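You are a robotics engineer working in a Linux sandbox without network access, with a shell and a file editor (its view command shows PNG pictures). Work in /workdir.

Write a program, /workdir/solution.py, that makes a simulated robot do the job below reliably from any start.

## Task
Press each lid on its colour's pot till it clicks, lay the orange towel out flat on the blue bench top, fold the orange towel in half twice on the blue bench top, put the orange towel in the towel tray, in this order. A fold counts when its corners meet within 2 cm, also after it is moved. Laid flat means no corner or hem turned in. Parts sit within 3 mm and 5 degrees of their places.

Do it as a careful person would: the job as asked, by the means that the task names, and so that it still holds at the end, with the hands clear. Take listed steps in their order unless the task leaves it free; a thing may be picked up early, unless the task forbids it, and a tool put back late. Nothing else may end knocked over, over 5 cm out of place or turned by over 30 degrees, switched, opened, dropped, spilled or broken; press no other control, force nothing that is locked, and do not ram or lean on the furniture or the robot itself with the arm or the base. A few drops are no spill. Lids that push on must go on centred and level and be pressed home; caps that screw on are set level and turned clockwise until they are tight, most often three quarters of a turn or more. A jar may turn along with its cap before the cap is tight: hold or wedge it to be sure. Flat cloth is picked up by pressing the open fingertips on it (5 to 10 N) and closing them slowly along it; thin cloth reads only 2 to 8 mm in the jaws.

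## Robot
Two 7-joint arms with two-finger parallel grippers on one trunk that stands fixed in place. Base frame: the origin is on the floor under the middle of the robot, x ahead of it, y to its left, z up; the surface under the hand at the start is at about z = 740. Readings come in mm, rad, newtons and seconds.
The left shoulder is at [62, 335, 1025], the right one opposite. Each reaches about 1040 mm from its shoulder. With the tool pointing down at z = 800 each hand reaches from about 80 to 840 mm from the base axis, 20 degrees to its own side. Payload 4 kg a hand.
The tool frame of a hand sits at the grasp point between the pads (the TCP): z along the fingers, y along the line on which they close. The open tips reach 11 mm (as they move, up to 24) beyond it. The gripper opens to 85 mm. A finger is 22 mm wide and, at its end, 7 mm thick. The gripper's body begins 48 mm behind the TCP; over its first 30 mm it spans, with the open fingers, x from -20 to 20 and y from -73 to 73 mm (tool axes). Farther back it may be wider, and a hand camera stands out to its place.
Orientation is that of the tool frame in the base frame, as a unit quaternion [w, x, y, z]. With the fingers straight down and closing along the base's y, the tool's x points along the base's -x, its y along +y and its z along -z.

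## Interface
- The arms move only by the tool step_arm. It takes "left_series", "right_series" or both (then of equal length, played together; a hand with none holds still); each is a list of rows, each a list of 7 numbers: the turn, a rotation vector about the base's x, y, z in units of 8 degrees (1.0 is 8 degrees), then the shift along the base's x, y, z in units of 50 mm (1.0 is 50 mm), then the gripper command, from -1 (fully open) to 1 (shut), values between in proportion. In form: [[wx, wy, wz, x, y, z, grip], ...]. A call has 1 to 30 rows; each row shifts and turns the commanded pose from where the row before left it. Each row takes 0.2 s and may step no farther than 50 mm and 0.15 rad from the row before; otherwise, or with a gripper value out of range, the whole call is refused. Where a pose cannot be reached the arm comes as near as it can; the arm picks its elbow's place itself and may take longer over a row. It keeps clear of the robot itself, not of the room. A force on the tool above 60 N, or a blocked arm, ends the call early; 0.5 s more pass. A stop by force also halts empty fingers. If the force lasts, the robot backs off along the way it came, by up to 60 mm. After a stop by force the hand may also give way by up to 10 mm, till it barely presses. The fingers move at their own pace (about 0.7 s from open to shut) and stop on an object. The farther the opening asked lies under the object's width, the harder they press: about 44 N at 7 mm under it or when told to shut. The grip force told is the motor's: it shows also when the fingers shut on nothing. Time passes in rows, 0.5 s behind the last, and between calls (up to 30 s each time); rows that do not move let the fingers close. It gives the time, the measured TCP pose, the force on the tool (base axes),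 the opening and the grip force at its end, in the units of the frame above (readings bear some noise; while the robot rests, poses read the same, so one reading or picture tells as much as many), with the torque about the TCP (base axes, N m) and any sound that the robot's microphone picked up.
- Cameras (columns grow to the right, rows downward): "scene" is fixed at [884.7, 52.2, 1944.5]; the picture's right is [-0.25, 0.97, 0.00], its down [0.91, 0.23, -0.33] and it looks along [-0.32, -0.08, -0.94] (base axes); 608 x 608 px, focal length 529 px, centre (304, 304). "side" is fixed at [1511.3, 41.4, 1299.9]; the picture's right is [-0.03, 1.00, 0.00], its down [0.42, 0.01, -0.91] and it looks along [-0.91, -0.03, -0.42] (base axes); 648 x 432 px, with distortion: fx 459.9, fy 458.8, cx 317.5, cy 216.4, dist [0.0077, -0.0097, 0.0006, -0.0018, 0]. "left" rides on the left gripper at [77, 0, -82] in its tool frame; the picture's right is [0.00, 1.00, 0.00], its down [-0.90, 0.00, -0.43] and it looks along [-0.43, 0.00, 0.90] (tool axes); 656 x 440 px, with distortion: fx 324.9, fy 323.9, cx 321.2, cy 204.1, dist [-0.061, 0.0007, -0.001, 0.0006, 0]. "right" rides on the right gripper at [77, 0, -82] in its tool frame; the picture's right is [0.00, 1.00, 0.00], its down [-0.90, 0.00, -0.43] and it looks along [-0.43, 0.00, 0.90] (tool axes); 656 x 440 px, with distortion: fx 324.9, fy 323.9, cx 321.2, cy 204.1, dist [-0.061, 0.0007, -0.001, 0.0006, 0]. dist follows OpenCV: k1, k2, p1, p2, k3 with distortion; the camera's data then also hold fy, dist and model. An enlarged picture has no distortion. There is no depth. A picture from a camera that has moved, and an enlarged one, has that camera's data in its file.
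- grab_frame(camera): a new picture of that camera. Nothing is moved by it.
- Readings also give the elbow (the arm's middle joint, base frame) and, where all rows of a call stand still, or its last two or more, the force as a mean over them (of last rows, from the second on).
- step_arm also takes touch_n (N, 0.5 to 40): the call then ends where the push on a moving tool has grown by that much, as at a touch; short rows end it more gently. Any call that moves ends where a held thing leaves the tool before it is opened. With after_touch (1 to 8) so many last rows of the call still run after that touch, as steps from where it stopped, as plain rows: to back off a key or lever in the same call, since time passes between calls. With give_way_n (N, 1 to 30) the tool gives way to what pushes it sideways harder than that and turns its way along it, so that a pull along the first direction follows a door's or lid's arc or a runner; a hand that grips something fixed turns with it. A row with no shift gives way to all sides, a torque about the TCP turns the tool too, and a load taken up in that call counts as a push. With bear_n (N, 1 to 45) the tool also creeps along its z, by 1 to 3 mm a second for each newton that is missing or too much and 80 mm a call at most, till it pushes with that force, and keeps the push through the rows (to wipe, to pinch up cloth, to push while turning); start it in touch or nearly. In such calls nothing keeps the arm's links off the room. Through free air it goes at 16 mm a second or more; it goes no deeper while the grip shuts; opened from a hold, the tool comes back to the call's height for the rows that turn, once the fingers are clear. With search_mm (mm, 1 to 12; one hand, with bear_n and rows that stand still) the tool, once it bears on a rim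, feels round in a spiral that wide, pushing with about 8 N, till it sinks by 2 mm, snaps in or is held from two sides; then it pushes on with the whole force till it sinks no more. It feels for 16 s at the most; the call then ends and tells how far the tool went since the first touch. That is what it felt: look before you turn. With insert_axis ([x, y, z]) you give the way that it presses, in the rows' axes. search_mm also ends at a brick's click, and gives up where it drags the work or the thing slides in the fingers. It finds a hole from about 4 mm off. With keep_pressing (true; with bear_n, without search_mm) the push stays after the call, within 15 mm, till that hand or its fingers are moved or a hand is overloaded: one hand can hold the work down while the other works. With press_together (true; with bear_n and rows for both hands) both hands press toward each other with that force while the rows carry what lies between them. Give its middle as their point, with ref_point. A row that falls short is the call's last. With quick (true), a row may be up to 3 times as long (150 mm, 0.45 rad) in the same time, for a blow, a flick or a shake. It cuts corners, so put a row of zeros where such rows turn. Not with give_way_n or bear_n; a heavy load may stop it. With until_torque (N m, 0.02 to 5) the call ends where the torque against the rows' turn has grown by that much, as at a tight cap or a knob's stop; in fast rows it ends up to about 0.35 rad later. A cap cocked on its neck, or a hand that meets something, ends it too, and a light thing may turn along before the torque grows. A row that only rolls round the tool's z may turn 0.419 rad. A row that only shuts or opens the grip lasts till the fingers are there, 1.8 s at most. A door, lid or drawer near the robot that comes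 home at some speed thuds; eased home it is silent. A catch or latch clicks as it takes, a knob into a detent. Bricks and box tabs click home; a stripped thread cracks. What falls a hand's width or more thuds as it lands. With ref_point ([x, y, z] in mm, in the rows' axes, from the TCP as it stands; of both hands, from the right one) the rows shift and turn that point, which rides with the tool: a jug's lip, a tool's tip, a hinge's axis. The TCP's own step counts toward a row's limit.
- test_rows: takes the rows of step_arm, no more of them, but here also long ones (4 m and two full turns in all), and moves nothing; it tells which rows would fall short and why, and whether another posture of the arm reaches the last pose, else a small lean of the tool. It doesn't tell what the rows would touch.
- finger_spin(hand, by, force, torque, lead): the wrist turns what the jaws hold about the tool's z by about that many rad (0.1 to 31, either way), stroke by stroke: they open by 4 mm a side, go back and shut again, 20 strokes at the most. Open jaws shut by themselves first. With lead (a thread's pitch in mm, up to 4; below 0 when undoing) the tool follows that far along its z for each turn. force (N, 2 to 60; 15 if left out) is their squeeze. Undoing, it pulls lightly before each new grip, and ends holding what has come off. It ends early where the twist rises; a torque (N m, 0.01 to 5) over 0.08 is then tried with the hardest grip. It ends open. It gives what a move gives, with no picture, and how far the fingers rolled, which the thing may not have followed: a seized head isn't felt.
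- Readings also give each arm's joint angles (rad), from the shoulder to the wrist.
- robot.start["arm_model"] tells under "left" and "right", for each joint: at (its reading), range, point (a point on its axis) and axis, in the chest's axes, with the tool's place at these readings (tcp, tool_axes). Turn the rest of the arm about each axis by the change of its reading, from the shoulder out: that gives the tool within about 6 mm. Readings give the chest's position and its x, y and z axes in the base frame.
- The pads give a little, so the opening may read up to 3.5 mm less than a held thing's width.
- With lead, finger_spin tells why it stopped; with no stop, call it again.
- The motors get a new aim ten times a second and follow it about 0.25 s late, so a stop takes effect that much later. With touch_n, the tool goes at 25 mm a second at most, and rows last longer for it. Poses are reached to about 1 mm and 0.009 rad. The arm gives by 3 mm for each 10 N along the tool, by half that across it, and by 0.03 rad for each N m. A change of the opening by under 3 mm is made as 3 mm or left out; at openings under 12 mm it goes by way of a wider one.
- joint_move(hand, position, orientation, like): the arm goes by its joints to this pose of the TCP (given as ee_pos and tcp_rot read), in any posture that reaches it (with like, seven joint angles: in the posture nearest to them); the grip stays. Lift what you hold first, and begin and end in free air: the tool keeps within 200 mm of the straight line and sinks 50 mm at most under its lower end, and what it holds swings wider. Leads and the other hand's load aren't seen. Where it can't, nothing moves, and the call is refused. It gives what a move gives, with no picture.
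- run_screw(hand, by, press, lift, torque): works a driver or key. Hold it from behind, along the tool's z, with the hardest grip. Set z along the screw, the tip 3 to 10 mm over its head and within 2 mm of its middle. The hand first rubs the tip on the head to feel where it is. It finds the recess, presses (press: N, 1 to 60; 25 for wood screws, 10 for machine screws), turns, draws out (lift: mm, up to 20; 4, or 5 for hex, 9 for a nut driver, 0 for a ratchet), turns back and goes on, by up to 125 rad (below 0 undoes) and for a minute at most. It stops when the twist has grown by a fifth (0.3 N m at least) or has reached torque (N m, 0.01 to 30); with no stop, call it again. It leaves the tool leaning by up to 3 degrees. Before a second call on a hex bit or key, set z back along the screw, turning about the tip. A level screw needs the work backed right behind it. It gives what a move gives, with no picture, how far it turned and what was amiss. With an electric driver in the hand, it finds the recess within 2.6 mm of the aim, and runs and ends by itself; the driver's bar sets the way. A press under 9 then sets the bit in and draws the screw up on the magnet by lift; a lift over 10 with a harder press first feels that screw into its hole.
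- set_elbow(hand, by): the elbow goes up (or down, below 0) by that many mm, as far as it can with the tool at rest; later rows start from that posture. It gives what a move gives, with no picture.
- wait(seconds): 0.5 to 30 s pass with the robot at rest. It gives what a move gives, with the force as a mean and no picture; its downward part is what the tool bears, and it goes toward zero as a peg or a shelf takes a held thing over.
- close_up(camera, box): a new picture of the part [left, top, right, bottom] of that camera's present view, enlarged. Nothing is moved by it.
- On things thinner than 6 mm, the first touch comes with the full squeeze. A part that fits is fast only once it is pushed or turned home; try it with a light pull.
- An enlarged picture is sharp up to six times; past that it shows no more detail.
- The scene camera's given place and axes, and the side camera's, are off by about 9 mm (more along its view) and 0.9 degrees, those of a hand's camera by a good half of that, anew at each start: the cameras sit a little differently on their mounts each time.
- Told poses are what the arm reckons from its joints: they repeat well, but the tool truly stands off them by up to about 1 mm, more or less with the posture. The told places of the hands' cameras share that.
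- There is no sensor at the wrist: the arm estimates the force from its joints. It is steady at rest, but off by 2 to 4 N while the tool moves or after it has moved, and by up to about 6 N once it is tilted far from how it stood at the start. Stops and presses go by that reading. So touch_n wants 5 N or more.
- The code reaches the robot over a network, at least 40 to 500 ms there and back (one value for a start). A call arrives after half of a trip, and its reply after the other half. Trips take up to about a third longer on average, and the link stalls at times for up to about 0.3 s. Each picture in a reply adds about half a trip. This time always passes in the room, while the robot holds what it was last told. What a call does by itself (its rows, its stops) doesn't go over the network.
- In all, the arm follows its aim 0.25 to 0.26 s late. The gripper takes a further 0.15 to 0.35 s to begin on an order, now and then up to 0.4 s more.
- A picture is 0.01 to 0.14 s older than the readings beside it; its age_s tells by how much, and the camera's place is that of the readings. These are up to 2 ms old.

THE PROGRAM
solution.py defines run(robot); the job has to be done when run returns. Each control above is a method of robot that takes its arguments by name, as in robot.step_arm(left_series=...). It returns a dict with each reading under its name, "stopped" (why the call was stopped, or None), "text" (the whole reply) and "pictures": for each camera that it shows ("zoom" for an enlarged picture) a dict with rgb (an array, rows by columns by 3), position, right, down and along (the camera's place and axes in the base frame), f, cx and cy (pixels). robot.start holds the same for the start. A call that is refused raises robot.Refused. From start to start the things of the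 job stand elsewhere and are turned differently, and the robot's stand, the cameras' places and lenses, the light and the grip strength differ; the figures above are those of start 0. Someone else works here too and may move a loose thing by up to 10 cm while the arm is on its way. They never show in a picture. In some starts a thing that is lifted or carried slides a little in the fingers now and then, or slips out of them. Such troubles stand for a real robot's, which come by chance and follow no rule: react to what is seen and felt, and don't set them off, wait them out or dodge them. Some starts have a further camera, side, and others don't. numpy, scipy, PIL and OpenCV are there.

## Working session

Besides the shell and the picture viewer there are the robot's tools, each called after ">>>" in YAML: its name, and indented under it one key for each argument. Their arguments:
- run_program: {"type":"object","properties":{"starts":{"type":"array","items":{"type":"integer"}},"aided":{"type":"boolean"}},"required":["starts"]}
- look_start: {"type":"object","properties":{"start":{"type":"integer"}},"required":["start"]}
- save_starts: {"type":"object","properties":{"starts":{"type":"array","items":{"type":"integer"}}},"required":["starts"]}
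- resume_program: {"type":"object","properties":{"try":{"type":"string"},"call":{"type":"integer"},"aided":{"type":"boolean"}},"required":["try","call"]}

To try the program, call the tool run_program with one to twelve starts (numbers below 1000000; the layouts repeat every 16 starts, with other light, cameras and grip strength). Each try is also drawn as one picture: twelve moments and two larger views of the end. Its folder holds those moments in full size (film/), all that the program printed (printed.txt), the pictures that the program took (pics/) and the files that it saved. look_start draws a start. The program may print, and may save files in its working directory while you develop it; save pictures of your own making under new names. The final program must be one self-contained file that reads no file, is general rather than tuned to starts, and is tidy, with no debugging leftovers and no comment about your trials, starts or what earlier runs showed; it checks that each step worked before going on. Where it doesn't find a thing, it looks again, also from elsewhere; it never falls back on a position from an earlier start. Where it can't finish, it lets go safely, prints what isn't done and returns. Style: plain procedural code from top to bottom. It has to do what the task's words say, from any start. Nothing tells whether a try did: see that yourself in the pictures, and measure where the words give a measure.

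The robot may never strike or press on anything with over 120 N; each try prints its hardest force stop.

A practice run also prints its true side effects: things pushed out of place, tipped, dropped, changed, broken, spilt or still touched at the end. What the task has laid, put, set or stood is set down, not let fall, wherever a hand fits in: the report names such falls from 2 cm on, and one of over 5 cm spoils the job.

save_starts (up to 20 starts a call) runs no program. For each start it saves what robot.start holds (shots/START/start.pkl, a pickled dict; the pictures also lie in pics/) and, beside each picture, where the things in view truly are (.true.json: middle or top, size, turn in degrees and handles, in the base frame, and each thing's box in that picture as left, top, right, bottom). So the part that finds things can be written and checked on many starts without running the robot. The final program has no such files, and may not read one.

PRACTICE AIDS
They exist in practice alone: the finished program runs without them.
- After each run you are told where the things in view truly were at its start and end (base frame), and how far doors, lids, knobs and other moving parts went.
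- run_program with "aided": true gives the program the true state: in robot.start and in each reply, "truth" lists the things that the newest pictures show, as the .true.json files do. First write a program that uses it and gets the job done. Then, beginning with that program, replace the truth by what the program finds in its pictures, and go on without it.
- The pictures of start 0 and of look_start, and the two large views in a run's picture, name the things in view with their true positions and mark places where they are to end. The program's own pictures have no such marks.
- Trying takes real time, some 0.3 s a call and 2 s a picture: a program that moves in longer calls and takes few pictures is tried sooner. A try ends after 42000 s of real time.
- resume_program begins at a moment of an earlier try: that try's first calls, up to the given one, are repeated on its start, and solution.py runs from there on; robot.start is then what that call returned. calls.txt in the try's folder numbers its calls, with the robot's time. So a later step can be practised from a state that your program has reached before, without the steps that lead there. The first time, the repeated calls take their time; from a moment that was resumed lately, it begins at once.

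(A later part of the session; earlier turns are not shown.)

```bash
cd /workdir; python3 dev/story.py '097_start13[1345]' | cut -c1-150 | grep -v raise_elbow
```

```text
== 097_start131
159 t221 tray [442 374] 11 [301 231]
162 t226 strip 223.0 [-218 228]
   165 overview hems 87 182 sides 153 112 diag 111 235 top 792.0 open 0.25  [1, 8, 27, 1]
165 t228 ACTION 0 []
   174 t254 pinch r c3@21 flaw 0.7 w 2.0 lean 0 tw 14
180 t272 keeper right True 1.6 [0.5, 2.1]
   188 t292 pinch l c1@48 flaw 0.4 w 2.0 lean 0 tw 133
   taut False 393 
   200 peaks [('0.4', '-0.05', '334'), ('1.0', '0.61', '420'), ('1.1', '-0.33', '400')]
   208 overview hems 161 212 sides 309 215 diag 97 404 top 775.0 open 0.33  [1, 2, 1, 5]
208 t332 ACTION 0 []
   217 t358 pinch r c0@23 flaw 0.3 w 2.3 lean 0 tw 179
222 t372 keeper right True 2.3 [2.0, 1.7, 2.0]
   230 t387 pinch l c2@20 flaw 2.0 w 2.3 lean 0 tw 90
   taut False 389 
   242 peaks [('0.5', '0.99', '232'), ('1.3', '0.95', '307'), ('1.3', '0.55', '410')]
   250 t425 pinch l c1@20 flaw 0.4 w 2.3 lean 0 tw -177
   taut False 257 
   264 overview hems 288 289 sides 393 396 diag 493 485 top 751.0 open 0.91  [-46, -47, 2, 11]
      shape [412 5] 1 [380.1 289.5] [2.7 2.5] [2.8 0.9 0.5 2.6] 1.3
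264 t456 ACTION draw
   274 overview hems 295 286 sides 435 433 diag 527 518 top 751.0 open 1.0  [1, 3, 3, 11]
      shape [522 0] 1 [432.4 290.4] [3.2 5.5] [0.6 3.6 4 1.8] 1.3
274 t479 STAGE flat
   284 t500 pinch l c2@189 flaw  w 2.0 lean 4 tw -180
   284 t500 pinch r c3@201 flaw  w 2.3 lean 4 tw 180
   293 overview hems 296 281 sides 42 40 diag 319 260 top 755.0 open 0.53  [1, 2, 4, 1]
293 t521 STAGE fold1
      shape [461 5] -87 [304.4 214.2] [19.3 2.8] [1.5 1.8 21.7 4.5] 2.8
293 t521 LOST ['see_to_towel', 'fold_again']
   299 overview hems 296 281 sides 42 40 diag 319 260 top 755.0 open 0.53  [1, 2, 4, 1]
      shape [462 4] -87 [303.8 213.6] [18.1 1.9] [0.9 2 21.2 3.6] 3.0
299 t534 ACTION 0 [[(([367, -157]), 0.6), (([350, 135]), 2.0)]]
   308 ease_up<pinch<take_corner stopped in row 4 (right hand): the held thing left the tool; the commanded pose is now the measured one
   308 t552 pinch r c3@20 flaw 0.3 w 0.0 lean 0 tw 178
   319 t571 pinch r c0@21 flaw 0.4 w 2.3 lean 0 tw -180
324 t585 keeper right True 2.3 [2.0, 3.2]
   332 t601 pinch l c2@15 flaw 2.0 w 2.0 lean 0 tw 90
   taut False 391 
   344 peaks [('0.4', '1.0', '235'), ('0.6', '-0.06', '351'), ('1.4', '1.0', '422')]
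   353 t644 pinch l c1@21 flaw 0.4 w 2.3 lean 0 tw -176
   taut False 257 
   367 overview hems 287 277 sides 384 391 diag 483 475 top 753.0 open 0.89  [-46, -46, 1, 13]
      shape [412 3] 1 [380.9 289.8] [1 1.7] [9 0.7 1.4 9.6] 1.3
367 t673 ACTION draw
   377 overview hems 295 278 sides 427 419 diag 516 506 top 754.0 open 0.99  [1, 3, 1, 14]
      shape [522 1] 1 [431.5 290] [6.3 6.4] [9.1 3.6 6 8.3] 1.2
377 t695 ACTION smooth
377 t695 strokes -1 ['right']
   383 smoothed hems 294 278 sides 428 419 diag 517 505 top 753.0 open 0.99  [1, 3, 1, 13]
383 t710 strokes 1 ['left', 'right']
   389 smoothed hems 294 282 sides 432 426 diag 521 512 top 752.0 open 0.99  [1, 3, 1, 12]
   393 overview hems 294 282 sides 432 426 diag 521 512 top 752.0 open 0.99  [1, 3, 1, 12]
      shape [522 2] 1 [431.4 290.1] [4.1 8.5] [5.9 3 6 3.1] 1.3
393 t734 STAGE flat
   403 t757 pinch l c2@192 flaw  w 0.8 lean 4 tw 180
   403 t757 pinch r c3@196 flaw  w 2.3 lean 4 tw 180
   410 overview hems 293 287 sides 408 407 diag 506 495 top 754.0 open 0.95  [1, 2, 1, 12]
      shape [525 2] 2 [411 289.4] [0.3 10.6] [6.1 4.3 5.7 1.1] 1.6
410 t772 LOST ['see_to_towel', 'fold_across']
   416 overview hems 293 287 sides 408 407 diag 506 495 top 754.0 open 0.95  [1, 2, 1, 12]
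      shape [524 1] 2 [411.3 289.5] [1.1 10.6] [6.3 4.2 5.9 1.7] 1.6
416 t784 ACTION smooth
416 t784 strokes -1 ['left', 'right']
   422 smoothed hems 294 287 sides 408 407 diag 506 495 top 754.0 open 0.95  [1, 2, 1, 12]
422 t798 strokes 1 ['left']
   428 smoothed hems 294 286 sides 408 409 diag 507 495 top 754.0 open 0.95  [1, 2, 1, 12]
   431 overview hems 294 286 sides 408 409 diag 507 495 top 754.0 open 0.95  [1, 2, 1, 12]
      shape [524 1] 2 [411.8 290] [0.4 10.8] [5.7 3.7 6 1.3] 1.6
431 t816 ACTION 0 [[(([324, -151]), 0.4), (([318, 141]), 0.5)], [(([318, 141]), 0.5), (([324, -151]), 0.4)], [(([724, 1
   437 t838 pinch l c2@27 flaw  w 2.3 lean 4 tw -176
   437 t838 pinch r c3@17 flaw  w 2.7 lean 4 tw -180
   taut False 259 
   451 overview hems 294 293 sides 382 388 diag 492 477 top 745.0 open 0.88  [1, 1, -56, -54]
      shape [409 1] -1 [375.8 290.6] [1.9 3.9] [3.5 1.5 1.6 4.3] 1.2
451 t866 ACTION draw
   461 overview hems 292 294 sides 431 436 diag 528 519 top 748.0 open 1.0  [1, 1, 1, 1]
      shape [522 8] -1 [432.9 291.1] [0.3 1.1] [3.4 2.4 3.8 3.8] 1.2
461 t888 STAGE flat
   471 t913 pinch l c2@186 flaw  w 2.3 lean 4 tw -180
   471 t913 pinch r c3@198 flaw  w 2.3 lean 4 tw 180
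   480 overview hems 296 296 sides 34 48 diag 330 262 top 767.0 open 0.52  [1, 5, 1, 1]
480 t934 STAGE fold1
      shape [471 15] 89 [310 210] [21 7.3] [26 5.4 6.4 8] 5.8
480 t934 LOST ['see_to_towel', 'fold_again']
   486 overview hems 296 296 sides 34 48 diag 330 262 top 767.0 open 0.52  [1, 5, 1, 1]
      shape [471 14] 89 [309.1 209.6] [22.6 7.1] [26.5 5.7 6 7.9] 5.6
486 t947 ACTION 0 [[(([578, 150]), 0.5), (([569, -139]), 2.0)], [(([366, -140]), 0.7), (([372, 151]), 2.0)]]
   495 t966 pinch r c3@28 flaw 1.1 w 0.0 lean 0 tw -179
   506 t989 pinch r c3@21 flaw 1.0 w 2.3 lean 0 tw -172
511 t1003 keeper right False 2.0 [0.6]
   523 overview hems 62 30 sides 43 21 diag 73 29 top 793.0 open 0.2  [53, 1, 1, 24]
== 097_start133
150 t198 tray [522 335] 21 [300 240]
153 t202 strip 272.0 [-320 170]
   159 overview hems 88 211 sides 179 144 diag 134 263 top 790.0 open 0.28  [1, 11, 1, 1]
159 t208 ACTION 0 []
   168 t231 pinch r c3@27 flaw 0.5 w 2.3 lean 1 tw -176
173 t247 keeper right True 2.3 [0.4, 1.3, 2.0]
   181 t266 pinch l c1@50 flaw 0.3 w 1.9 lean 0 tw 134
   taut False 389 
   193 peaks [('0.4', '-0.09', '334'), ('0.6', '0.99', '237'), ('1.5', '-0.97', '42')]
   201 t307 pinch l c2@23 flaw 0.5 w 2.3 lean 0 tw -178
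   taut False 257 
   215 overview hems 290 289 sides 362 351 diag 452 466 top 752.0 open 0.8  [12, 6, -91, -93]
      shape [442 -75] 1 [333.4 288.2] [2.6 7] [4.8 1 1.2 1.8] 1.3
215 t337 ACTION draw
   225 overview hems 287 293 sides 433 432 diag 519 523 top 752.0 open 0.99  [12, 6, 1, 2]
      shape [521 -77] 0 [431.5 289.4] [3.9 1.7] [3.3 4.8 3.3 0.2] 1.2
225 t359 STAGE flat
   235 t383 pinch l c2@195 flaw  w 2.3 lean 4 tw -179
   235 t383 pinch r c3@198 flaw  w 2.3 lean 4 tw -180
   244 overview hems 294 294 sides 5 5 diag 293 295 top 754.0 open 0.51  [1, 1, 2, 3]
244 t405 STAGE fold1
      shape [466 -19] 90 [291.3 208.5] [1.5 1.1] [5 2.2 0.6 0.7] 1.3
   255 t426 pinch r c0@40 flaw  w 4.6 lean 6 tw -180
   255 t426 pinch l c0@203 flaw  w 1.9 lean 6 tw 82
   280 overview hems 6 5 sides 5 10 diag 7 9 top 758.0 open 0.27  [4, 1, 1, 5]
280 t457 STAGE fold2
283 t462 tray [523 335] 20 [300 240]
      shape [485 -50] -3 [210 146.5] [11.6 6.1] [2.4 1.9 4.7 8.3] 3.4
   290 t475 pinch l c0@223 flaw  w 4.9 lean 6 tw 90
   300 overview hems 6 119 sides 117 8 diag 4 121 top 774.0 open 0.25  [8, 6, 5, 15]
      shape [548 352] 35 [208.8 145.3] [3.4 14.9] [0.7 2.5 6.2 11.8] 1.8
300 t492 STAGE tray
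== 097_start134
163 t256 tray [557 347] 11 [299 230]
166 t262 strip 272.0 [-268 201]
   172 overview hems 89 163 sides 150 136 diag 124 231 top 801.0 open 0.24  [1, 17, 1, 1]
172 t267 ACTION 0 []
   184 t298 pinch r c0@20 flaw 2.1 w 0.0 lean 0 tw -90
   195 t323 pinch r c0@28 flaw 2.0 w 2.4 lean 0 tw -90
200 t339 keeper right False 1.9 [0.5]
   212 overview hems 142 85 sides 136 239 diag 204 217 top 794.0 open 0.23  [9, 11, 2, 1]
212 t369 ACTION 0 []
   222 t398 pinch l c2@43 flaw 0.4 w 3.2 lean 0 tw 7
227 t414 keeper left True 3.2 [0.4, 0.6]
   236 t438 pinch r c1@46 flaw 0.4 w 1.9 lean 0 tw -138
   taut True 372 
   248 peaks [('0.5', '0.13', '342'), ('0.5', '0.38', '413'), ('0.6', '-0.13', '395')]
   255 overview hems 163 81 sides 357 300 diag 381 247 top 778.0 open 0.47  [15, 4, 17, 1]
255 t479 ACTION 0 []
   264 t504 pinch l c0@33 flaw 0.3 w 1.3 lean 24 tw 179
   265 carry<trail_out<take_hem_by_triangle stopped in row 13 (left hand): the held thing left the tool; the commanded pose is now the measured one
265 t507 LOST ['trail_out', 'carry']
   275 overview hems 122 88 sides 188 267 diag 250 243 top 792.0 open 0.32  [1, 1, 13, 1]
275 t532 ACTION 0 []
   284 t555 pinch l c0@10 flaw 1.0 w 4.5 lean 0 tw -160
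289 t569 keeper left False 4.0 [0.9, 1.9]
   298 t591 pinch r c2@11 flaw 1.1 w 2.4 lean 0 tw 170
   taut False 390 
   310 peaks [('0.4', '0.99', '244'), ('1.0', '-0.14', '308'), ('1.8', '1.0', '397')]
   318 t632 pinch r c1@21 flaw 0.4 w 2.4 lean 0 tw 177
   taut False 257 
   332 overview hems 288 276 sides 317 358 diag 430 443 top 748.0 open 0.72  [-143, -92, 1, 1]
      shape [422 -3] 9 [307.8 286.7] [49.2 0.8] [12.8 4.4 6.8 2.9] 1.6
332 t664 ACTION draw
   342 overview hems 293 281 sides 409 433 diag 520 497 top 757.0 open 0.99  [17, 1, 1, 1]
      shape [524 -27] -1 [429.6 288.3] [0.2 5.1] [10.4 6.4 1.7 3.4] 1.5
342 t691 ACTION smooth
342 t691 strokes -1 ['left']
   347 smoothed hems 294 281 sides 413 432 diag 525 496 top 751.0 open 0.99  [11, 1, 1, 1]
347 t705 strokes 1 ['left']
   352 smoothed hems 294 277 sides 417 432 diag 525 498 top 752.0 open 0.99  [11, 1, 1, 1]
   355 overview hems 294 277 sides 417 432 diag 525 498 top 752.0 open 0.99  [11, 1, 1, 1]
      shape [524 -27] -2 [429.4 288.2] [0.3 7.8] [9.6 4.5 1.2 2.9] 1.5
355 t721 ACTION 0 [[(([310, 122]), 0.5), (([311, -172]), 0.7)], [(([311, -172]), 0.7), (([310, 122]), 0.5)], [(([739, -
   361 t741 pinch l c3@6 flaw  w 2.4 lean 6 tw -169
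   361 t741 pinch r c2@27 flaw  w 2.4 lean 6 tw 180
   taut False 258 
   375 overview hems 297 279 sides 365 351 diag 456 461 top 747.0 open 0.78  [1, 3, -113, -88]
      shape [432 -43] -2 [325 288.7] [20.4 5.6] [4.8 2.6 1.3 0.7] 1.6
375 t772 ACTION draw
   385 overview hems 294 283 sides 426 433 diag 525 510 top 751.0 open 1.0  [1, 3, 1, 11]
      shape [523 -38] 1 [432.6 289.5] [0.1 3.3] [5.2 7.5 5.2 0.4] 1.5
385 t797 STAGE flat
   395 t828 pinch l c3@187 flaw  w 1.9 lean 4 tw -180
   395 t828 pinch r c2@196 flaw  w 2.4 lean 4 tw 180
   404 overview hems 297 286 sides 18 6 diag 300 283 top 754.0 open 0.51  [4, 1, 4, 14]
404 t851 STAGE fold1
      shape [468 -20] 89 [294.7 209.4] [6.8 0.1] [6.4 5.1 0.8 0.5] 1.6
   415 t873 pinch r c1@41 flaw  w 3.2 lean 6 tw 180
   415 t873 pinch l c1@205 flaw  w 1.9 lean 6 tw 82
   440 overview hems 29 26 sides 42 16 diag 17 19 top 761.0 open 0.26  [1, 6, 4, 1]
440 t907 STAGE fold2
443 t913 tray [556 347] 11 [299 229]
      shape [455 -15] 3 [208 147.5] [3.7 9.8] [0.6 0.8 7.8 2.9] 1.2
   450 t927 pinch l c3@219 flaw  w 4.8 lean 6 tw 90
   460 overview hems 25 16 sides 35 10 diag 21 21 top 779.0 open 0.26  [29, 13, 17, 5]
      shape [587 344] 35 [212.1 150.1] [13.7 20.8] [0.4 0.5 15.1 0.7] 1.6
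460 t944 LOST ['see_to_towel', 'put_in_tray']
   469 overview hems 25 16 sides 35 10 diag 21 21 top 779.0 open 0.26  [29, 13, 17, 5]
      shape [587 343] 35 [210.6 148.6] [12.7 21.4] [0.6 0.4 17 0.8] 1.8
469 t962 ACTION 0 []
   479 t996 pinch r c1@19 flaw 2.0 w 1.6 lean 22 tw -144
484 t1011 keeper right True 1.6 [0.9, 1.3, 1.4]
   492 t1030 pinch l c0@53 flaw 0.8 w 2.9 lean 0 tw -136
   taut False 392 
   504 peaks [('1.5', '-0.97', '22'), ('1.8', '0.98', '368'), ('1.9', '-0.09', '391')]
   512 overview hems 259 193 sides 351 369 diag 454 185 top 778.0 open 0.56  [6, 1, 34, 29]
== 097_start135
171 t271 tray [629 356] -12 [302 241]
174 t275 strip 324.0 [-270 208]
   180 overview hems 87 183 sides 163 114 diag 87 249 top 800.0 open 0.28  [1, 13, 1, 1]
180 t280 ACTION 0 []
   190 t312 pinch r c3@24 flaw 0.6 w 2.5 lean 8 tw -175
195 t328 keeper right True 2.5 [0.5, 1.1, 3.1]
   203 t347 pinch l c1@47 flaw 0.4 w 2.9 lean 0 tw 134
   taut False 387 
   215 peaks [('0.4', '-0.06', '330'), ('0.5', '0.99', '228'), ('1.2', '-0.75', '40')]
   224 t400 pinch l c2@22 flaw 0.5 w 2.5 lean 0 tw -179
   taut False 258 
   238 overview hems 291 291 sides 354 345 diag 449 460 top 753.0 open 0.8  [13, 2, -91, -94]
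      shape [495 -31] 0 [333.8 285.9] [1.2 8.9] [6 1.2 3.4 4.4] 1.3
238 t434 ACTION draw
   248 overview hems 288 296 sides 432 434 diag 521 524 top 752.0 open 1.0  [12, 2, 1, 3]
      shape [557 -32] 0 [433 288.7] [6 4.7] [3.5 2.9 2.1 2] 1.4
248 t459 STAGE flat
   258 t483 pinch l c2@199 flaw  w 2.5 lean 4 tw 180
   258 t483 pinch r c0@198 flaw  w 2.5 lean 4 tw 180
   267 overview hems 296 297 sides 7 4 diag 299 294 top 751.0 open 0.5  [1, 1, 2, 6]
267 t509 STAGE fold1
      shape [466 -20] 90 [292.9 209.6] [3.2 0.5] [3.9 1.5 0.9 0.2] 1.2
   278 t532 pinch r c3@42 flaw  w 4.0 lean 6 tw 180
   278 t532 pinch l c0@202 flaw  w 2.5 lean 6 tw 82
   303 overview hems 18 10 sides 8 11 diag 10 20 top 760.0 open 0.26  [5, 4, 3, 8]
303 t566 STAGE fold2
306 t572 tray [629 356] -12 [301 241]
      shape [442 -18] -2 [213.9 146.1] [16.2 3.3] [0.4 0.6 11.1 4.2] 3.5
306 t572 LOST ['see_to_towel', 'put_in_tray']
   312 overview hems 18 10 sides 8 11 diag 10 20 top 760.0 open 0.26  [5, 4, 3, 8]
      shape [443 -18] -1 [214.9 144.7] [23.8 2.7] [0.4 1.6 12.4 7.6] 2.9
312 t585 ACTION 0 []
   321 t610 pinch r c0@29 flaw 0.9 w 0.7 lean 0 tw -173
   332 t633 pinch r c3@20 flaw 0.8 w 2.5 lean 0 tw -179
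337 t648 keeper right False 2.5 [0.4, 1.7]
   348 overview hems 178 45 sides 158 284 diag 119 313 top 790.0 open 0.35  [1, 2, 1, 19]
348 t672 ACTION 0 []
   357 t698 pinch r c1@24 flaw 0.3 w 2.5 lean 0 tw 176
362 t714 keeper right True 2.5 [1.9]
   371 t740 pinch l c3@14 flaw 2.4 w 6.1 lean 0 tw 90
   taut False 390 
   383 peaks [('0.9', '-0.26', '372'), ('1.1', '1.0', '189'), ('1.2', '-0.98', '29')]
   392 t792 pinch l c0@25 flaw 1.1 w 2.9 lean 0 tw 157
   taut True 198 
   406 overview hems 278 247 sides 271 353 diag 437 369 top 765.0 open 0.64  [-76, -92, 1, 1]
406 t825 ACTION 0 []
   414 t842 pinch l c2@27 flaw 0.5 w 2.5 lean 6 tw -5
420 t860 keeper left True 2.5 [1.0, 1.5]
   428 t877 pinch r c0@7 flaw 1.2 w 0.0 lean 0 tw -34
   439 t900 pinch r c0@15 flaw 1.2 w 0.0 lean 0 tw -35
   451 t930 pinch r c0@2 flaw 1.9 w 2.9 lean 0 tw -90
   taut False 388 
   463 peaks [('0.5', '-0.16', '339'), ('1.4', '0.99', '415'), ('1.5', '-0.88', '41')]
   470 overview hems 159 184 sides 295 319 diag 367 179 top 783.0 open 0.48  [9, 1, 1, 24]
470 t969 ACTION 0 [[(([723, 176]), 0.7), (([519, 42]), 2.0)]]
   476 t992 pinch l c2@59 flaw  w 2.2 lean 2 tw 2
   476 t992 pinch r c3@26 flaw  w 2.5 lean 8 tw 180
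   taut True 204 
   490 overview hems 197 268 sides 284 294 diag 351 386 top 769.0 open 0.68  [1, 1, -137, -111]
      shape [469 -30] 2 [293.7 282.2] [14.3 17.7] [35.7 3.3 4.4 28.9] 3.8
490 t1027 ACTION draw
   500 overview hems 199 285 sides 338 391 diag 434 435 top 769.0 open 0.93  [1, 1, 1, 25]
      shape [560 -46] 4 [419.3 287] [24 13.4] [31.9 7.7 10 30.8] 3.4
500 t1054 ACTION smooth
500 t1054 strokes -1 ['left', 'right']
   506 smoothed hems 193 283 sides 358 397 diag 429 457 top 768.0 open 0.94  [1, 1, 1, 14]
506 t1071 strokes 1 ['left', 'right']
   512 withdraw<smooth_out<smooth_corners stopped in row 3 (right hand): the held thing left the tool; the commanded pose is now the measured one
   512 smoothed hems 225 285 sides 357 391 diag 456 446 top 763.0 open 0.93  [1, 2, 1, 16]
   519 overview hems 225 285 sides 357 391 diag 456 446 top 763.0 open 0.93  [1, 2, 1, 16]
      shape [564 -65] 4 [412.2 288] [34.2 4.7] [35.1 12.3 2 17.6] 3.5
```

```bash
cd /workdir && python3 dev/story.py '097_start13[6789]' | cut -c1-150 | grep -v raise_elbow
```

```text
== 097_start136
156 t293 tray [528 253] 24 [301 241]
159 t299 strip 220.0 [-372 82]
   167 overview hems 86 191 sides 176 128 diag 105 259 top 800.0 open 0.26  [1, 15, 1, 1]
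167 t322 ACTION 0 []
   176 t350 pinch r c3@26 flaw 0.6 w 2.4 lean 0 tw -179
181 t367 keeper right True 2.4 [0.4, 2.5]
   189 t390 pinch l c1@51 flaw 0.4 w 1.9 lean 0 tw 132
   taut False 390 
   201 peaks [('0.6', '0.99', '239'), ('0.8', '0.68', '407'), ('1.5', '-0.67', '34')]
   209 t438 pinch l c2@23 flaw 0.4 w 2.4 lean 0 tw 180
   taut False 256 
   223 overview hems 293 292 sides 392 388 diag 486 489 top 746.0 open 0.89  [3, 1, -48, -51]
      shape [407 -146] 0 [380.1 289.2] [0.4 5.5] [2.4 0.6 0.5 2.3] 1.3
223 t474 ACTION draw
   233 overview hems 288 296 sides 438 433 diag 524 524 top 748.0 open 0.99  [3, 1, 1, 2]
      shape [523 -144] 0 [433.3 289.7] [6.2 3.5] [2.9 2.4 2.6 3.5] 1.2
233 t502 STAGE flat
   243 t530 pinch l c2@197 flaw  w 2.4 lean 4 tw 180
   243 t530 pinch r c3@197 flaw  w 2.4 lean 4 tw -180
   252 overview hems 295 296 sides 7 5 diag 297 294 top 755.0 open 0.51  [1, 1, 3, 4]
252 t553 STAGE fold1
      shape [463 -84] 90 [293.1 209.7] [3 2.4] [3.2 2 0.4 0.4] 1.2
   262 t576 pinch r c0@39 flaw  w 4.9 lean 6 tw 180
   262 t576 pinch l c0@200 flaw  w 2.4 lean 12 tw 82
   287 overview hems 10 7 sides 6 6 diag 6 12 top 759.0 open 0.26  [4, 1, 1, 5]
287 t619 STAGE fold2
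291 t631 tray [528 253] 24 [301 240]
      shape [457 -131] -2 [212.2 147.4] [7.3 4] [0.4 0.3 7.3 0.7] 4.1
291 t631 LOST ['see_to_towel', 'put_in_tray']
   297 overview hems 10 7 sides 6 6 diag 6 12 top 759.0 open 0.26  [4, 1, 1, 5]
      shape [458 -131] -2 [211.7 146.5] [11.6 4.4] [0.7 0.7 6.5 2.1] 3.7
297 t646 ACTION 0 []
   305 ease_up<pinch<take_corner stopped in row 6 (right hand): the held thing left the tool; the commanded pose is now the measured one
   305 t662 pinch r c0@26 flaw 0.6 w 0.0 lean 0 tw -180
   316 t690 pinch r c3@15 flaw 0.8 w 2.4 lean 0 tw 178
321 t707 keeper right True 2.4 [1.3, 2.3]
   329 t730 pinch l c1@59 flaw 1.1 w 0.8 lean 0 tw -139
   340 t762 pinch l c2@46 flaw 1.5 w 1.6 lean 0 tw -139
   taut True 367 
   352 peaks [('0.9', '1.0', '180'), ('1.5', '0.97', '62'), ('2.0', '0.91', '390')]
   360 t818 pinch l c2@17 flaw 0.9 w 2.4 lean 0 tw 161
   taut False 258 
   374 overview hems 104 262 sides 224 186 diag 176 323 top 785.0 open 0.41  [2, 1, 1, 1]
374 t854 ACTION 0 []
   382 t880 pinch r c1@25 flaw 0.4 w 2.4 lean 0 tw 175
388 t900 keeper right True 2.4 [2.0, 2.0]
   396 t921 pinch l c3@14 flaw 2.0 w 2.4 lean 0 tw 90
   taut False 391 
   408 peaks [('1.0', '-0.16', '312'), ('1.0', '0.98', '197'), ('1.4', '0.35', '400')]
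   416 t968 pinch l c0@1 flaw 0.9 w 3.2 lean 0 tw 162
   taut True 217 
   430 overview hems 269 288 sides 372 389 diag 464 479 top 748.0 open 0.9  [-42, -49, 5, 1]
      shape [408 -133] 1 [378 287.1] [0.1 13.3] [8.9 1.3 1 4.6] 1.7
430 t1004 ACTION draw
   440 overview hems 290 282 sides 431 436 diag 517 521 top 748.0 open 0.99  [1, 1, 4, 1]
      shape [522 -147] 1 [431 289.4] [6.8 3.6] [8.5 4.9 2.5 4.7] 1.5
440 t1032 STAGE flat
   444 undisturbed 0.949
   450 t1060 pinch l c3@198 flaw  w 2.4 lean 4 tw 180
   450 t1060 pinch r c2@200 flaw  w 2.4 lean 4 tw 180
   459 overview hems 291 294 sides 5 10 diag 294 291 top 756.0 open 0.5  [2, 2, 1, 2]
459 t1084 STAGE fold1
      shape [466 -85] 90 [292.6 215.5] [1 4.2] [6.3 5.1 1.7 1.3] 1.3
   469 t1104 pinch r c1@37 flaw  w 3.2 lean 6 tw 180
   469 t1104 pinch l c2@202 flaw  w 2.4 lean 11 tw 82
   494 overview hems 24 23 sides 16 23 diag 10 32 top 771.0 open 0.26  [5, 29, 7, 1]
494 t1144 STAGE fold2
497 t1150 tray [528 254] 24 [301 241]
      shape [477 -118] 6 [215.2 143.6] [5.5 4.9] [2.1 1 6.8 5.5] 1.4
   504 t1166 pinch l c2@224 flaw  w 2.4 lean 6 tw 90
   518 t1190 pinch l c2@219 flaw  w 4.1 lean 6 tw 90
   528 overview hems 7 19 sides 16 6 diag 5 21 top 780.0 open 0.25  [7, 13, 9, 7]
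      shape [539 268] 41 [211.5 145.5] [6.5 25.4] [2.4 2.2 14.4 0.4] 2.4
528 t1210 LOST ['see_to_towel', 'put_in_tray']
== 097_start137
154 t251 tray [593 327] -5 [300 238]
157 t257 strip 322.0 [-371 195]
   163 overview hems 92 194 sides 158 81 diag 66 248 top 799.0 open 0.29  [1, 18, 1, 1]
163 t263 ACTION 0 []
   172 t293 pinch r c3@38 flaw 0.8 w 2.0 lean 0 tw -165
177 t309 keeper right True 2.0 [0.4, 1.1, 2.0]
   185 t329 pinch l c1@52 flaw 0.5 w 2.0 lean 0 tw 48
   taut False 391 
   197 peaks [('0.3', '0.02', '350'), ('0.5', '1.0', '194'), ('1.4', '1.0', '400')]
   206 t383 pinch l c2@24 flaw 0.3 w 2.4 lean 0 tw -180
   taut True 234 
   220 overview hems 291 285 sides 351 355 diag 456 455 top 747.0 open 0.8  [5, 7, -92, -92]
      shape [493 -98] 1 [335.1 288.5] [2.5 2.4] [3.2 1.8 1.8 1.9] 1.1
220 t417 ACTION draw
   230 overview hems 286 293 sides 435 434 diag 520 524 top 750.0 open 0.99  [5, 8, 1, 1]
      shape [557 -93] 1 [433.8 289.9] [2.9 5.7] [1.6 1.1 7.1 1.6] 1.2
230 t442 STAGE flat
   234 undisturbed 0.942
   240 t470 pinch l c2@199 flaw  w 2.4 lean 4 tw 180
   240 t470 pinch r c3@197 flaw  w 2.0 lean 4 tw -180
   249 overview hems 295 293 sides 4 2 diag 294 294 top 752.0 open 0.5  [1, 1, 2, 2]
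249 t494 STAGE fold1
      shape [466 -20] 89 [293.2 210] [1.4 1.4] [3.4 5.5 0.7 0.2] 1.0
   258 take_edges<fold_again<see_to_towel stopped in row 15 (left hand): the held thing left the tool; the commanded pose is now the measured one
   260 t516 pinch r c3@33 flaw  w 3.2 lean 5 tw -180
   260 t516 pinch l c0@202 flaw  w 2.0 lean 5 tw 82
   285 overview hems 10 16 sides 5 13 diag 16 6 top 759.0 open 0.25  [6, 6, 1, 6]
285 t552 STAGE fold2
288 t558 tray [593 329] -5 [301 240]
      shape [465 -84] -1 [211.4 143.7] [0.1 1.9] [0.8 1.3 3.1 1.7] 1.2
   295 t575 pinch l c0@224 flaw  w 4.4 lean 6 tw 90
   305 overview hems 8 11 sides 6 11 diag 13 8 top 764.0 open 0.26  [11, 12, 5, 13]
      shape [606 355] -4 [211.2 148.9] [12.5 5.6] [8.1 0.5 6.1 4.4] 1.3
305 t596 STAGE tray
== 097_start138
171 t243 tray [672 251] 0 [300 236]
174 t249 strip 371.0 [-319 130]
   177 overview hems 86 184 sides 160 127 diag 91 245 top 795.0 open 0.28  [1, 18, 1, 1]
177 t251 ACTION 0 []
   186 t274 pinch r c3@24 flaw 0.6 w 2.3 lean 0 tw -172
191 t291 keeper right True 2.3 [0.4]
   199 t309 pinch l c1@50 flaw 0.4 w 2.1 lean 0 tw 132
   taut False 389 
   211 peaks [('0.4', '0.07', '351'), ('0.6', '0.99', '203'), ('1.2', '-0.93', '31')]
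   219 t349 pinch l c2@23 flaw 0.5 w 2.3 lean 10 tw -178
   taut True 227 
   233 overview hems 265 277 sides 261 355 diag 387 424 top 771.0 open 0.72  [4, 5, -90, -101]
      shape [532 -115] -1 [324.8 275.4] [39.8 33.6] [9.2 1.8 6 17.3] 4.2
233 t383 ACTION draw
   243 overview hems 275 291 sides 369 434 diag 461 516 top 764.0 open 0.96  [13, 5, 1, 1]
      shape [606 -120] 5 [425.9 286.4] [18.3 21.7] [5.9 5.1 10.7 24] 2.6
243 t407 ACTION smooth
243 t407 strokes -1 ['right']
   249 smoothed hems 275 293 sides 368 434 diag 461 517 top 764.0 open 0.96  [13, 5, 1, 1]
249 t422 strokes 1 ['right']
   254 smoothed hems 290 294 sides 411 435 diag 510 518 top 755.0 open 0.98  [8, 5, 1, 1]
   258 overview hems 290 294 sides 411 435 diag 510 518 top 755.0 open 0.98  [8, 5, 1, 1]
      shape [613 -125] 4 [427.6 286.8] [13.9 16.8] [4.5 6 5.4 4.4] 1.9
258 t444 ACTION 0 [[(([825, 25]), 0.5), (([824, -269]), 0.7)], [(([824, -269]), 0.7), (([825, 25]), 0.5)], [(([391, 6])
   264 t466 pinch l c2@23 flaw  w 2.3 lean 4 tw 178
   264 t466 pinch r c3@25 flaw  w 2.3 lean 4 tw -177
   taut False 257 
   278 overview hems 293 289 sides 345 353 diag 459 449 top 748.0 open 0.79  [4, 5, -92, -98]
      shape [537 -93] -2 [332.3 288.5] [5.1 0.8] [2.4 0.5 0.5 2.1] 1.3
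278 t497 ACTION draw
   288 overview hems 290 296 sides 434 434 diag 526 522 top 748.0 open 1.0  [4, 5, 1, 1]
      shape [606 -93] -1 [432.2 289.9] [3.5 3.9] [2.4 2.8 3.2 2.6] 1.4
288 t524 STAGE flat
   298 t548 pinch l c2@197 flaw  w 2.3 lean 4 tw -180
   298 t548 pinch r c3@197 flaw  w 2.3 lean 4 tw 180
   307 overview hems 295 295 sides 4 2 diag 297 293 top 749.0 open 0.51  [1, 1, 2, 2]
307 t569 STAGE fold1
      shape [507 -36] 89 [293.9 209.1] [4.3 2.5] [3.8 4.6 0.4 0.3] 1.3
   320 t598 pinch r c3@38 flaw  w 6.0 lean 6 tw -180
   320 t598 pinch l c0@201 flaw  w 2.9 lean 12 tw 82
   335 t617 pinch r c3@37 flaw  w 8.3 lean 6 tw 180
   363 overview hems 140 24 sides 245 127 diag 267 106 top 774.0 open 0.33  [19, 1, 3, 3]
363 t653 STAGE fold2
366 t657 tray [672 247] 0 [299 227]
366 t657 LOST ['see_to_towel', 'put_in_tray']
   372 overview hems 140 24 sides 245 127 diag 267 106 top 774.0 open 0.33  [19, 1, 3, 3]
372 t670 ACTION 0 []
   381 t695 pinch r c3@7 flaw 0.9 w 2.1 lean 0 tw -178
386 t709 keeper right False 2.1 [0.4, 2.0]
   398 overview hems 144 107 sides 106 159 diag 41 244 top 791.0 open 0.26  [1, 1, 27, 31]
398 t739 ACTION 0 []
   407 t763 pinch l c1@22 flaw 0.4 w 2.3 lean 0 tw 3
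412 t777 keeper left True 2.3 [1.8, 2.1, 2.4]
   420 t799 pinch r c3@23 flaw 1.7 w 2.9 lean 0 tw -90
   taut False 390 
   432 peaks [('0.5', '0.98', '232'), ('0.5', '-0.01', '342'), ('1.3', '-0.88', '31')]
   440 t844 pinch r c0@24 flaw 0.5 w 2.3 lean 0 tw -178
   taut False 259 
   454 overview hems 283 289 sides 347 353 diag 458 447 top 750.0 open 0.78  [-93, -93, 3, 9]
      shape [545 -99] 0 [322.6 283.3] [2.8 5.2] [3.4 2 1.2 5.9] 1.6
454 t882 ACTION draw
   464 overview hems 292 286 sides 427 424 diag 517 512 top 753.0 open 0.99  [1, 1, 4, 10]
      shape [604 -97] 1 [429.8 286.8] [10.3 11.1] [2.1 5.5 3.8 5.5] 1.4
464 t906 STAGE flat
   474 t931 pinch l c2@185 flaw  w 2.3 lean 4 tw -180
   474 t931 pinch r c3@190 flaw  w 2.3 lean 4 tw -180
   483 overview hems 293 293 sides 20 27 diag 313 274 top 757.0 open 0.51  [1, 1, 1, 2]
483 t954 STAGE fold1
      shape [512 -30] -90 [302.6 215.3] [15.4 5.5] [1.1 2.8 20.2 5.3] 1.4
483 t954 LOST ['see_to_towel', 'fold_again']
   492 overview hems 293 293 sides 20 27 diag 313 274 top 757.0 open 0.51  [1, 1, 1, 2]
      shape [512 -30] -90 [301.8 213.8] [15.4 5.4] [0.5 3.3 20.3 5.3] 1.6
492 t970 ACTION 0 [[(([405, -182]), 0.7), (([409, 105]), 2.0)]]
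   501 ease_up<pinch<take_corner stopped in row 6 (right hand): the held thing left the tool; the commanded pose is now the measured one
   501 t991 pinch r c3@22 flaw 0.4 w 0.0 lean 1 tw -180
   512 t1015 pinch r c0@23 flaw 0.4 w 2.3 lean 0 tw -180
517 t1030 keeper right True 2.3 [2.2, 1.4, 3.3]
   525 t1052 pinch l c2@50 flaw 1.7 w 2.3 lean 0 tw 90
   taut False 390 
   537 peaks [('0.6', '-0.01', '354'), ('1.6', '0.7', '377'), ('1.7', '0.64', '396')]
   545 overview hems 182 212 sides 304 179 diag 310 128 top 783.0 open 0.38  [11, 5, 1, 1]
== 097_start139
144 t201 tray [453 344] 6 [301 228]
147 t206 strip 270.0 [-321 210]
   153 overview hems 81 184 sides 165 144 diag 104 245 top 800.0 open 0.24  [1, 11, 1, 1]
153 t210 ACTION 0 []
   163 t239 pinch r c3@51 flaw 0.8 w 2.4 lean 0 tw -164
168 t252 keeper right False 2.4 [0.8, 1.3]
   180 overview hems 151 66 sides 68 146 diag 7 191 top 798.0 open 0.24  [1, 2, 3, 13]
180 t280 ACTION 0 []
   188 t302 pinch r c1@22 flaw 0.6 w 2.4 lean 0 tw 178
193 t319 keeper right True 2.4 [0.5, 1.5]
   201 t332 pinch l c3@49 flaw 0.7 w 3.6 lean 0 tw -134
   taut False 385 
   213 peaks [('0.6', '-0.16', '301'), ('1.0', '0.72', '411'), ('1.2', '0.97', '187')]
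   221 t371 pinch l c0@13 flaw 2.0 w 3.2 lean 0 tw 178
   taut False 257 
   235 overview hems 270 48 sides 167 239 diag 136 281 top 781.0 open 0.35  [14, 9, 3, 1]
235 t401 ACTION 0 []
   243 t420 pinch l c2@94 flaw 1.1 w 4.0 lean 0 tw -11
249 t437 keeper left False 3.6 [2.2, 2.4]
   257 t457 pinch r c0@15 flaw 2.0 w 2.8 lean 0 tw -90
   taut False 387 
   269 peaks [('0.4', '0.28', '325'), ('2.0', '0.25', '40'), ('2.2', '-0.73', '156')]
   276 overview hems 232 65 sides 283 340 diag 345 309 top 786.0 open 0.48  [11, 4, 1, 1]
276 t496 ACTION 0 []
   284 t515 pinch l c1@15 flaw 0.4 w 2.4 lean 0 tw -173
289 t530 keeper left True 2.4 [1.7, 1.8]
   297 t548 pinch r c3@8 flaw 1.4 w 3.6 lean 0 tw -90
   taut False 388 
   309 peaks [('0.5', '0.01', '339'), ('0.7', '0.99', '230'), ('1.2', '-0.98', '45')]
   317 t587 pinch r c0@20 flaw 0.6 w 2.4 lean 0 tw 172
   taut False 253 
   331 overview hems 279 272 sides 328 349 diag 455 416 top 751.0 open 0.79  [-99, -87, 1, 1]
      shape [441 -53] -3 [324.3 288.7] [4.1 4] [1.4 0.8 1.9 22.6] 1.3
331 t618 ACTION draw
   341 overview hems 288 268 sides 401 436 diag 524 478 top 751.0 open 1.0  [5, 1, 1, 1]
      shape [524 -57] 0 [430.8 290.3] [0.8 6.7] [1.6 7.6 4.2 20.3] 1.4
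341 t642 ACTION smooth
341 t642 strokes -1 ['left']
   346 smoothed hems 288 268 sides 401 435 diag 524 477 top 751.0 open 1.0  [5, 1, 1, 1]
346 t654 strokes 1 ['right']
   352 smoothed hems 289 273 sides 406 435 diag 523 487 top 752.0 open 1.0  [5, 1, 1, 1]
   356 overview hems 289 273 sides 406 435 diag 523 487 top 752.0 open 1.0  [5, 1, 1, 1]
      shape [544 -72] -1 [430.6 290.5] [0.2 5.8] [1.3 5.9 4 15.3] 1.2
356 t678 ACTION 0 [[(([327, -214]), 0.5), (([334, 76]), 0.5)], [(([334, 76]), 0.5), (([327, -214]), 0.5)], [(([764, 67]
   362 t700 pinch l c2@24 flaw  w 2.4 lean 14 tw 178
   362 t700 pinch r c3@33 flaw  w 2.4 lean 6 tw 180
   taut True 228 
   376 overview hems 290 287 sides 352 341 diag 443 458 top 750.0 open 0.76  [1, 10, -122, -101]
      shape [425 -70] 2 [313.7 290.9] [9.1 3.5] [4.4 1.8 0.3 3.9] 1.1
376 t729 ACTION draw
   386 overview hems 289 285 sides 424 434 diag 523 508 top 761.0 open 1.0  [1, 6, 3, 21]
      shape [523 -55] 0 [432.9 291.2] [1.4 0] [4 4.1 7.1 4.4] 1.2
386 t753 STAGE flat
   396 t775 pinch l c2@194 flaw  w 2.4 lean 4 tw -180
   396 t775 pinch r c3@182 flaw  w 2.4 lean 4 tw -180
   405 overview hems 293 285 sides 22 5 diag 296 282 top 762.0 open 0.5  [4, 1, 2, 22]
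405 t796 STAGE fold1
      shape [464 -21] -89 [294.9 208.8] [4.6 2.6] [0.9 0.6 5.6 9] 1.4
   416 t817 pinch r c3@39 flaw  w 3.2 lean 6 tw 180
   416 t817 pinch l c0@198 flaw  w 2.4 lean 6 tw 82
   441 overview hems 23 24 sides 21 12 diag 15 26 top 765.0 open 0.27  [8, 2, 1, 25]
441 t847 STAGE fold2
444 t852 tray [453 351] 6 [300 241]
      shape [470 -37] -1 [206.9 146.1] [9.1 8.9] [1.3 2.5 5.1 1.4] 2.3
   447 undisturbed 0.951
   454 t874 pinch l c0@218 flaw  w 8.0 lean 6 tw 90
   464 overview hems 13 29 sides 20 11 diag 15 32 top 770.0 open 0.25  [18, 7, 5, 30]
      shape [463 371] 9 [205.8 148.2] [0.7 12.2] [3.7 0.8 10 2.2] 1.5
464 t891 STAGE tray
```

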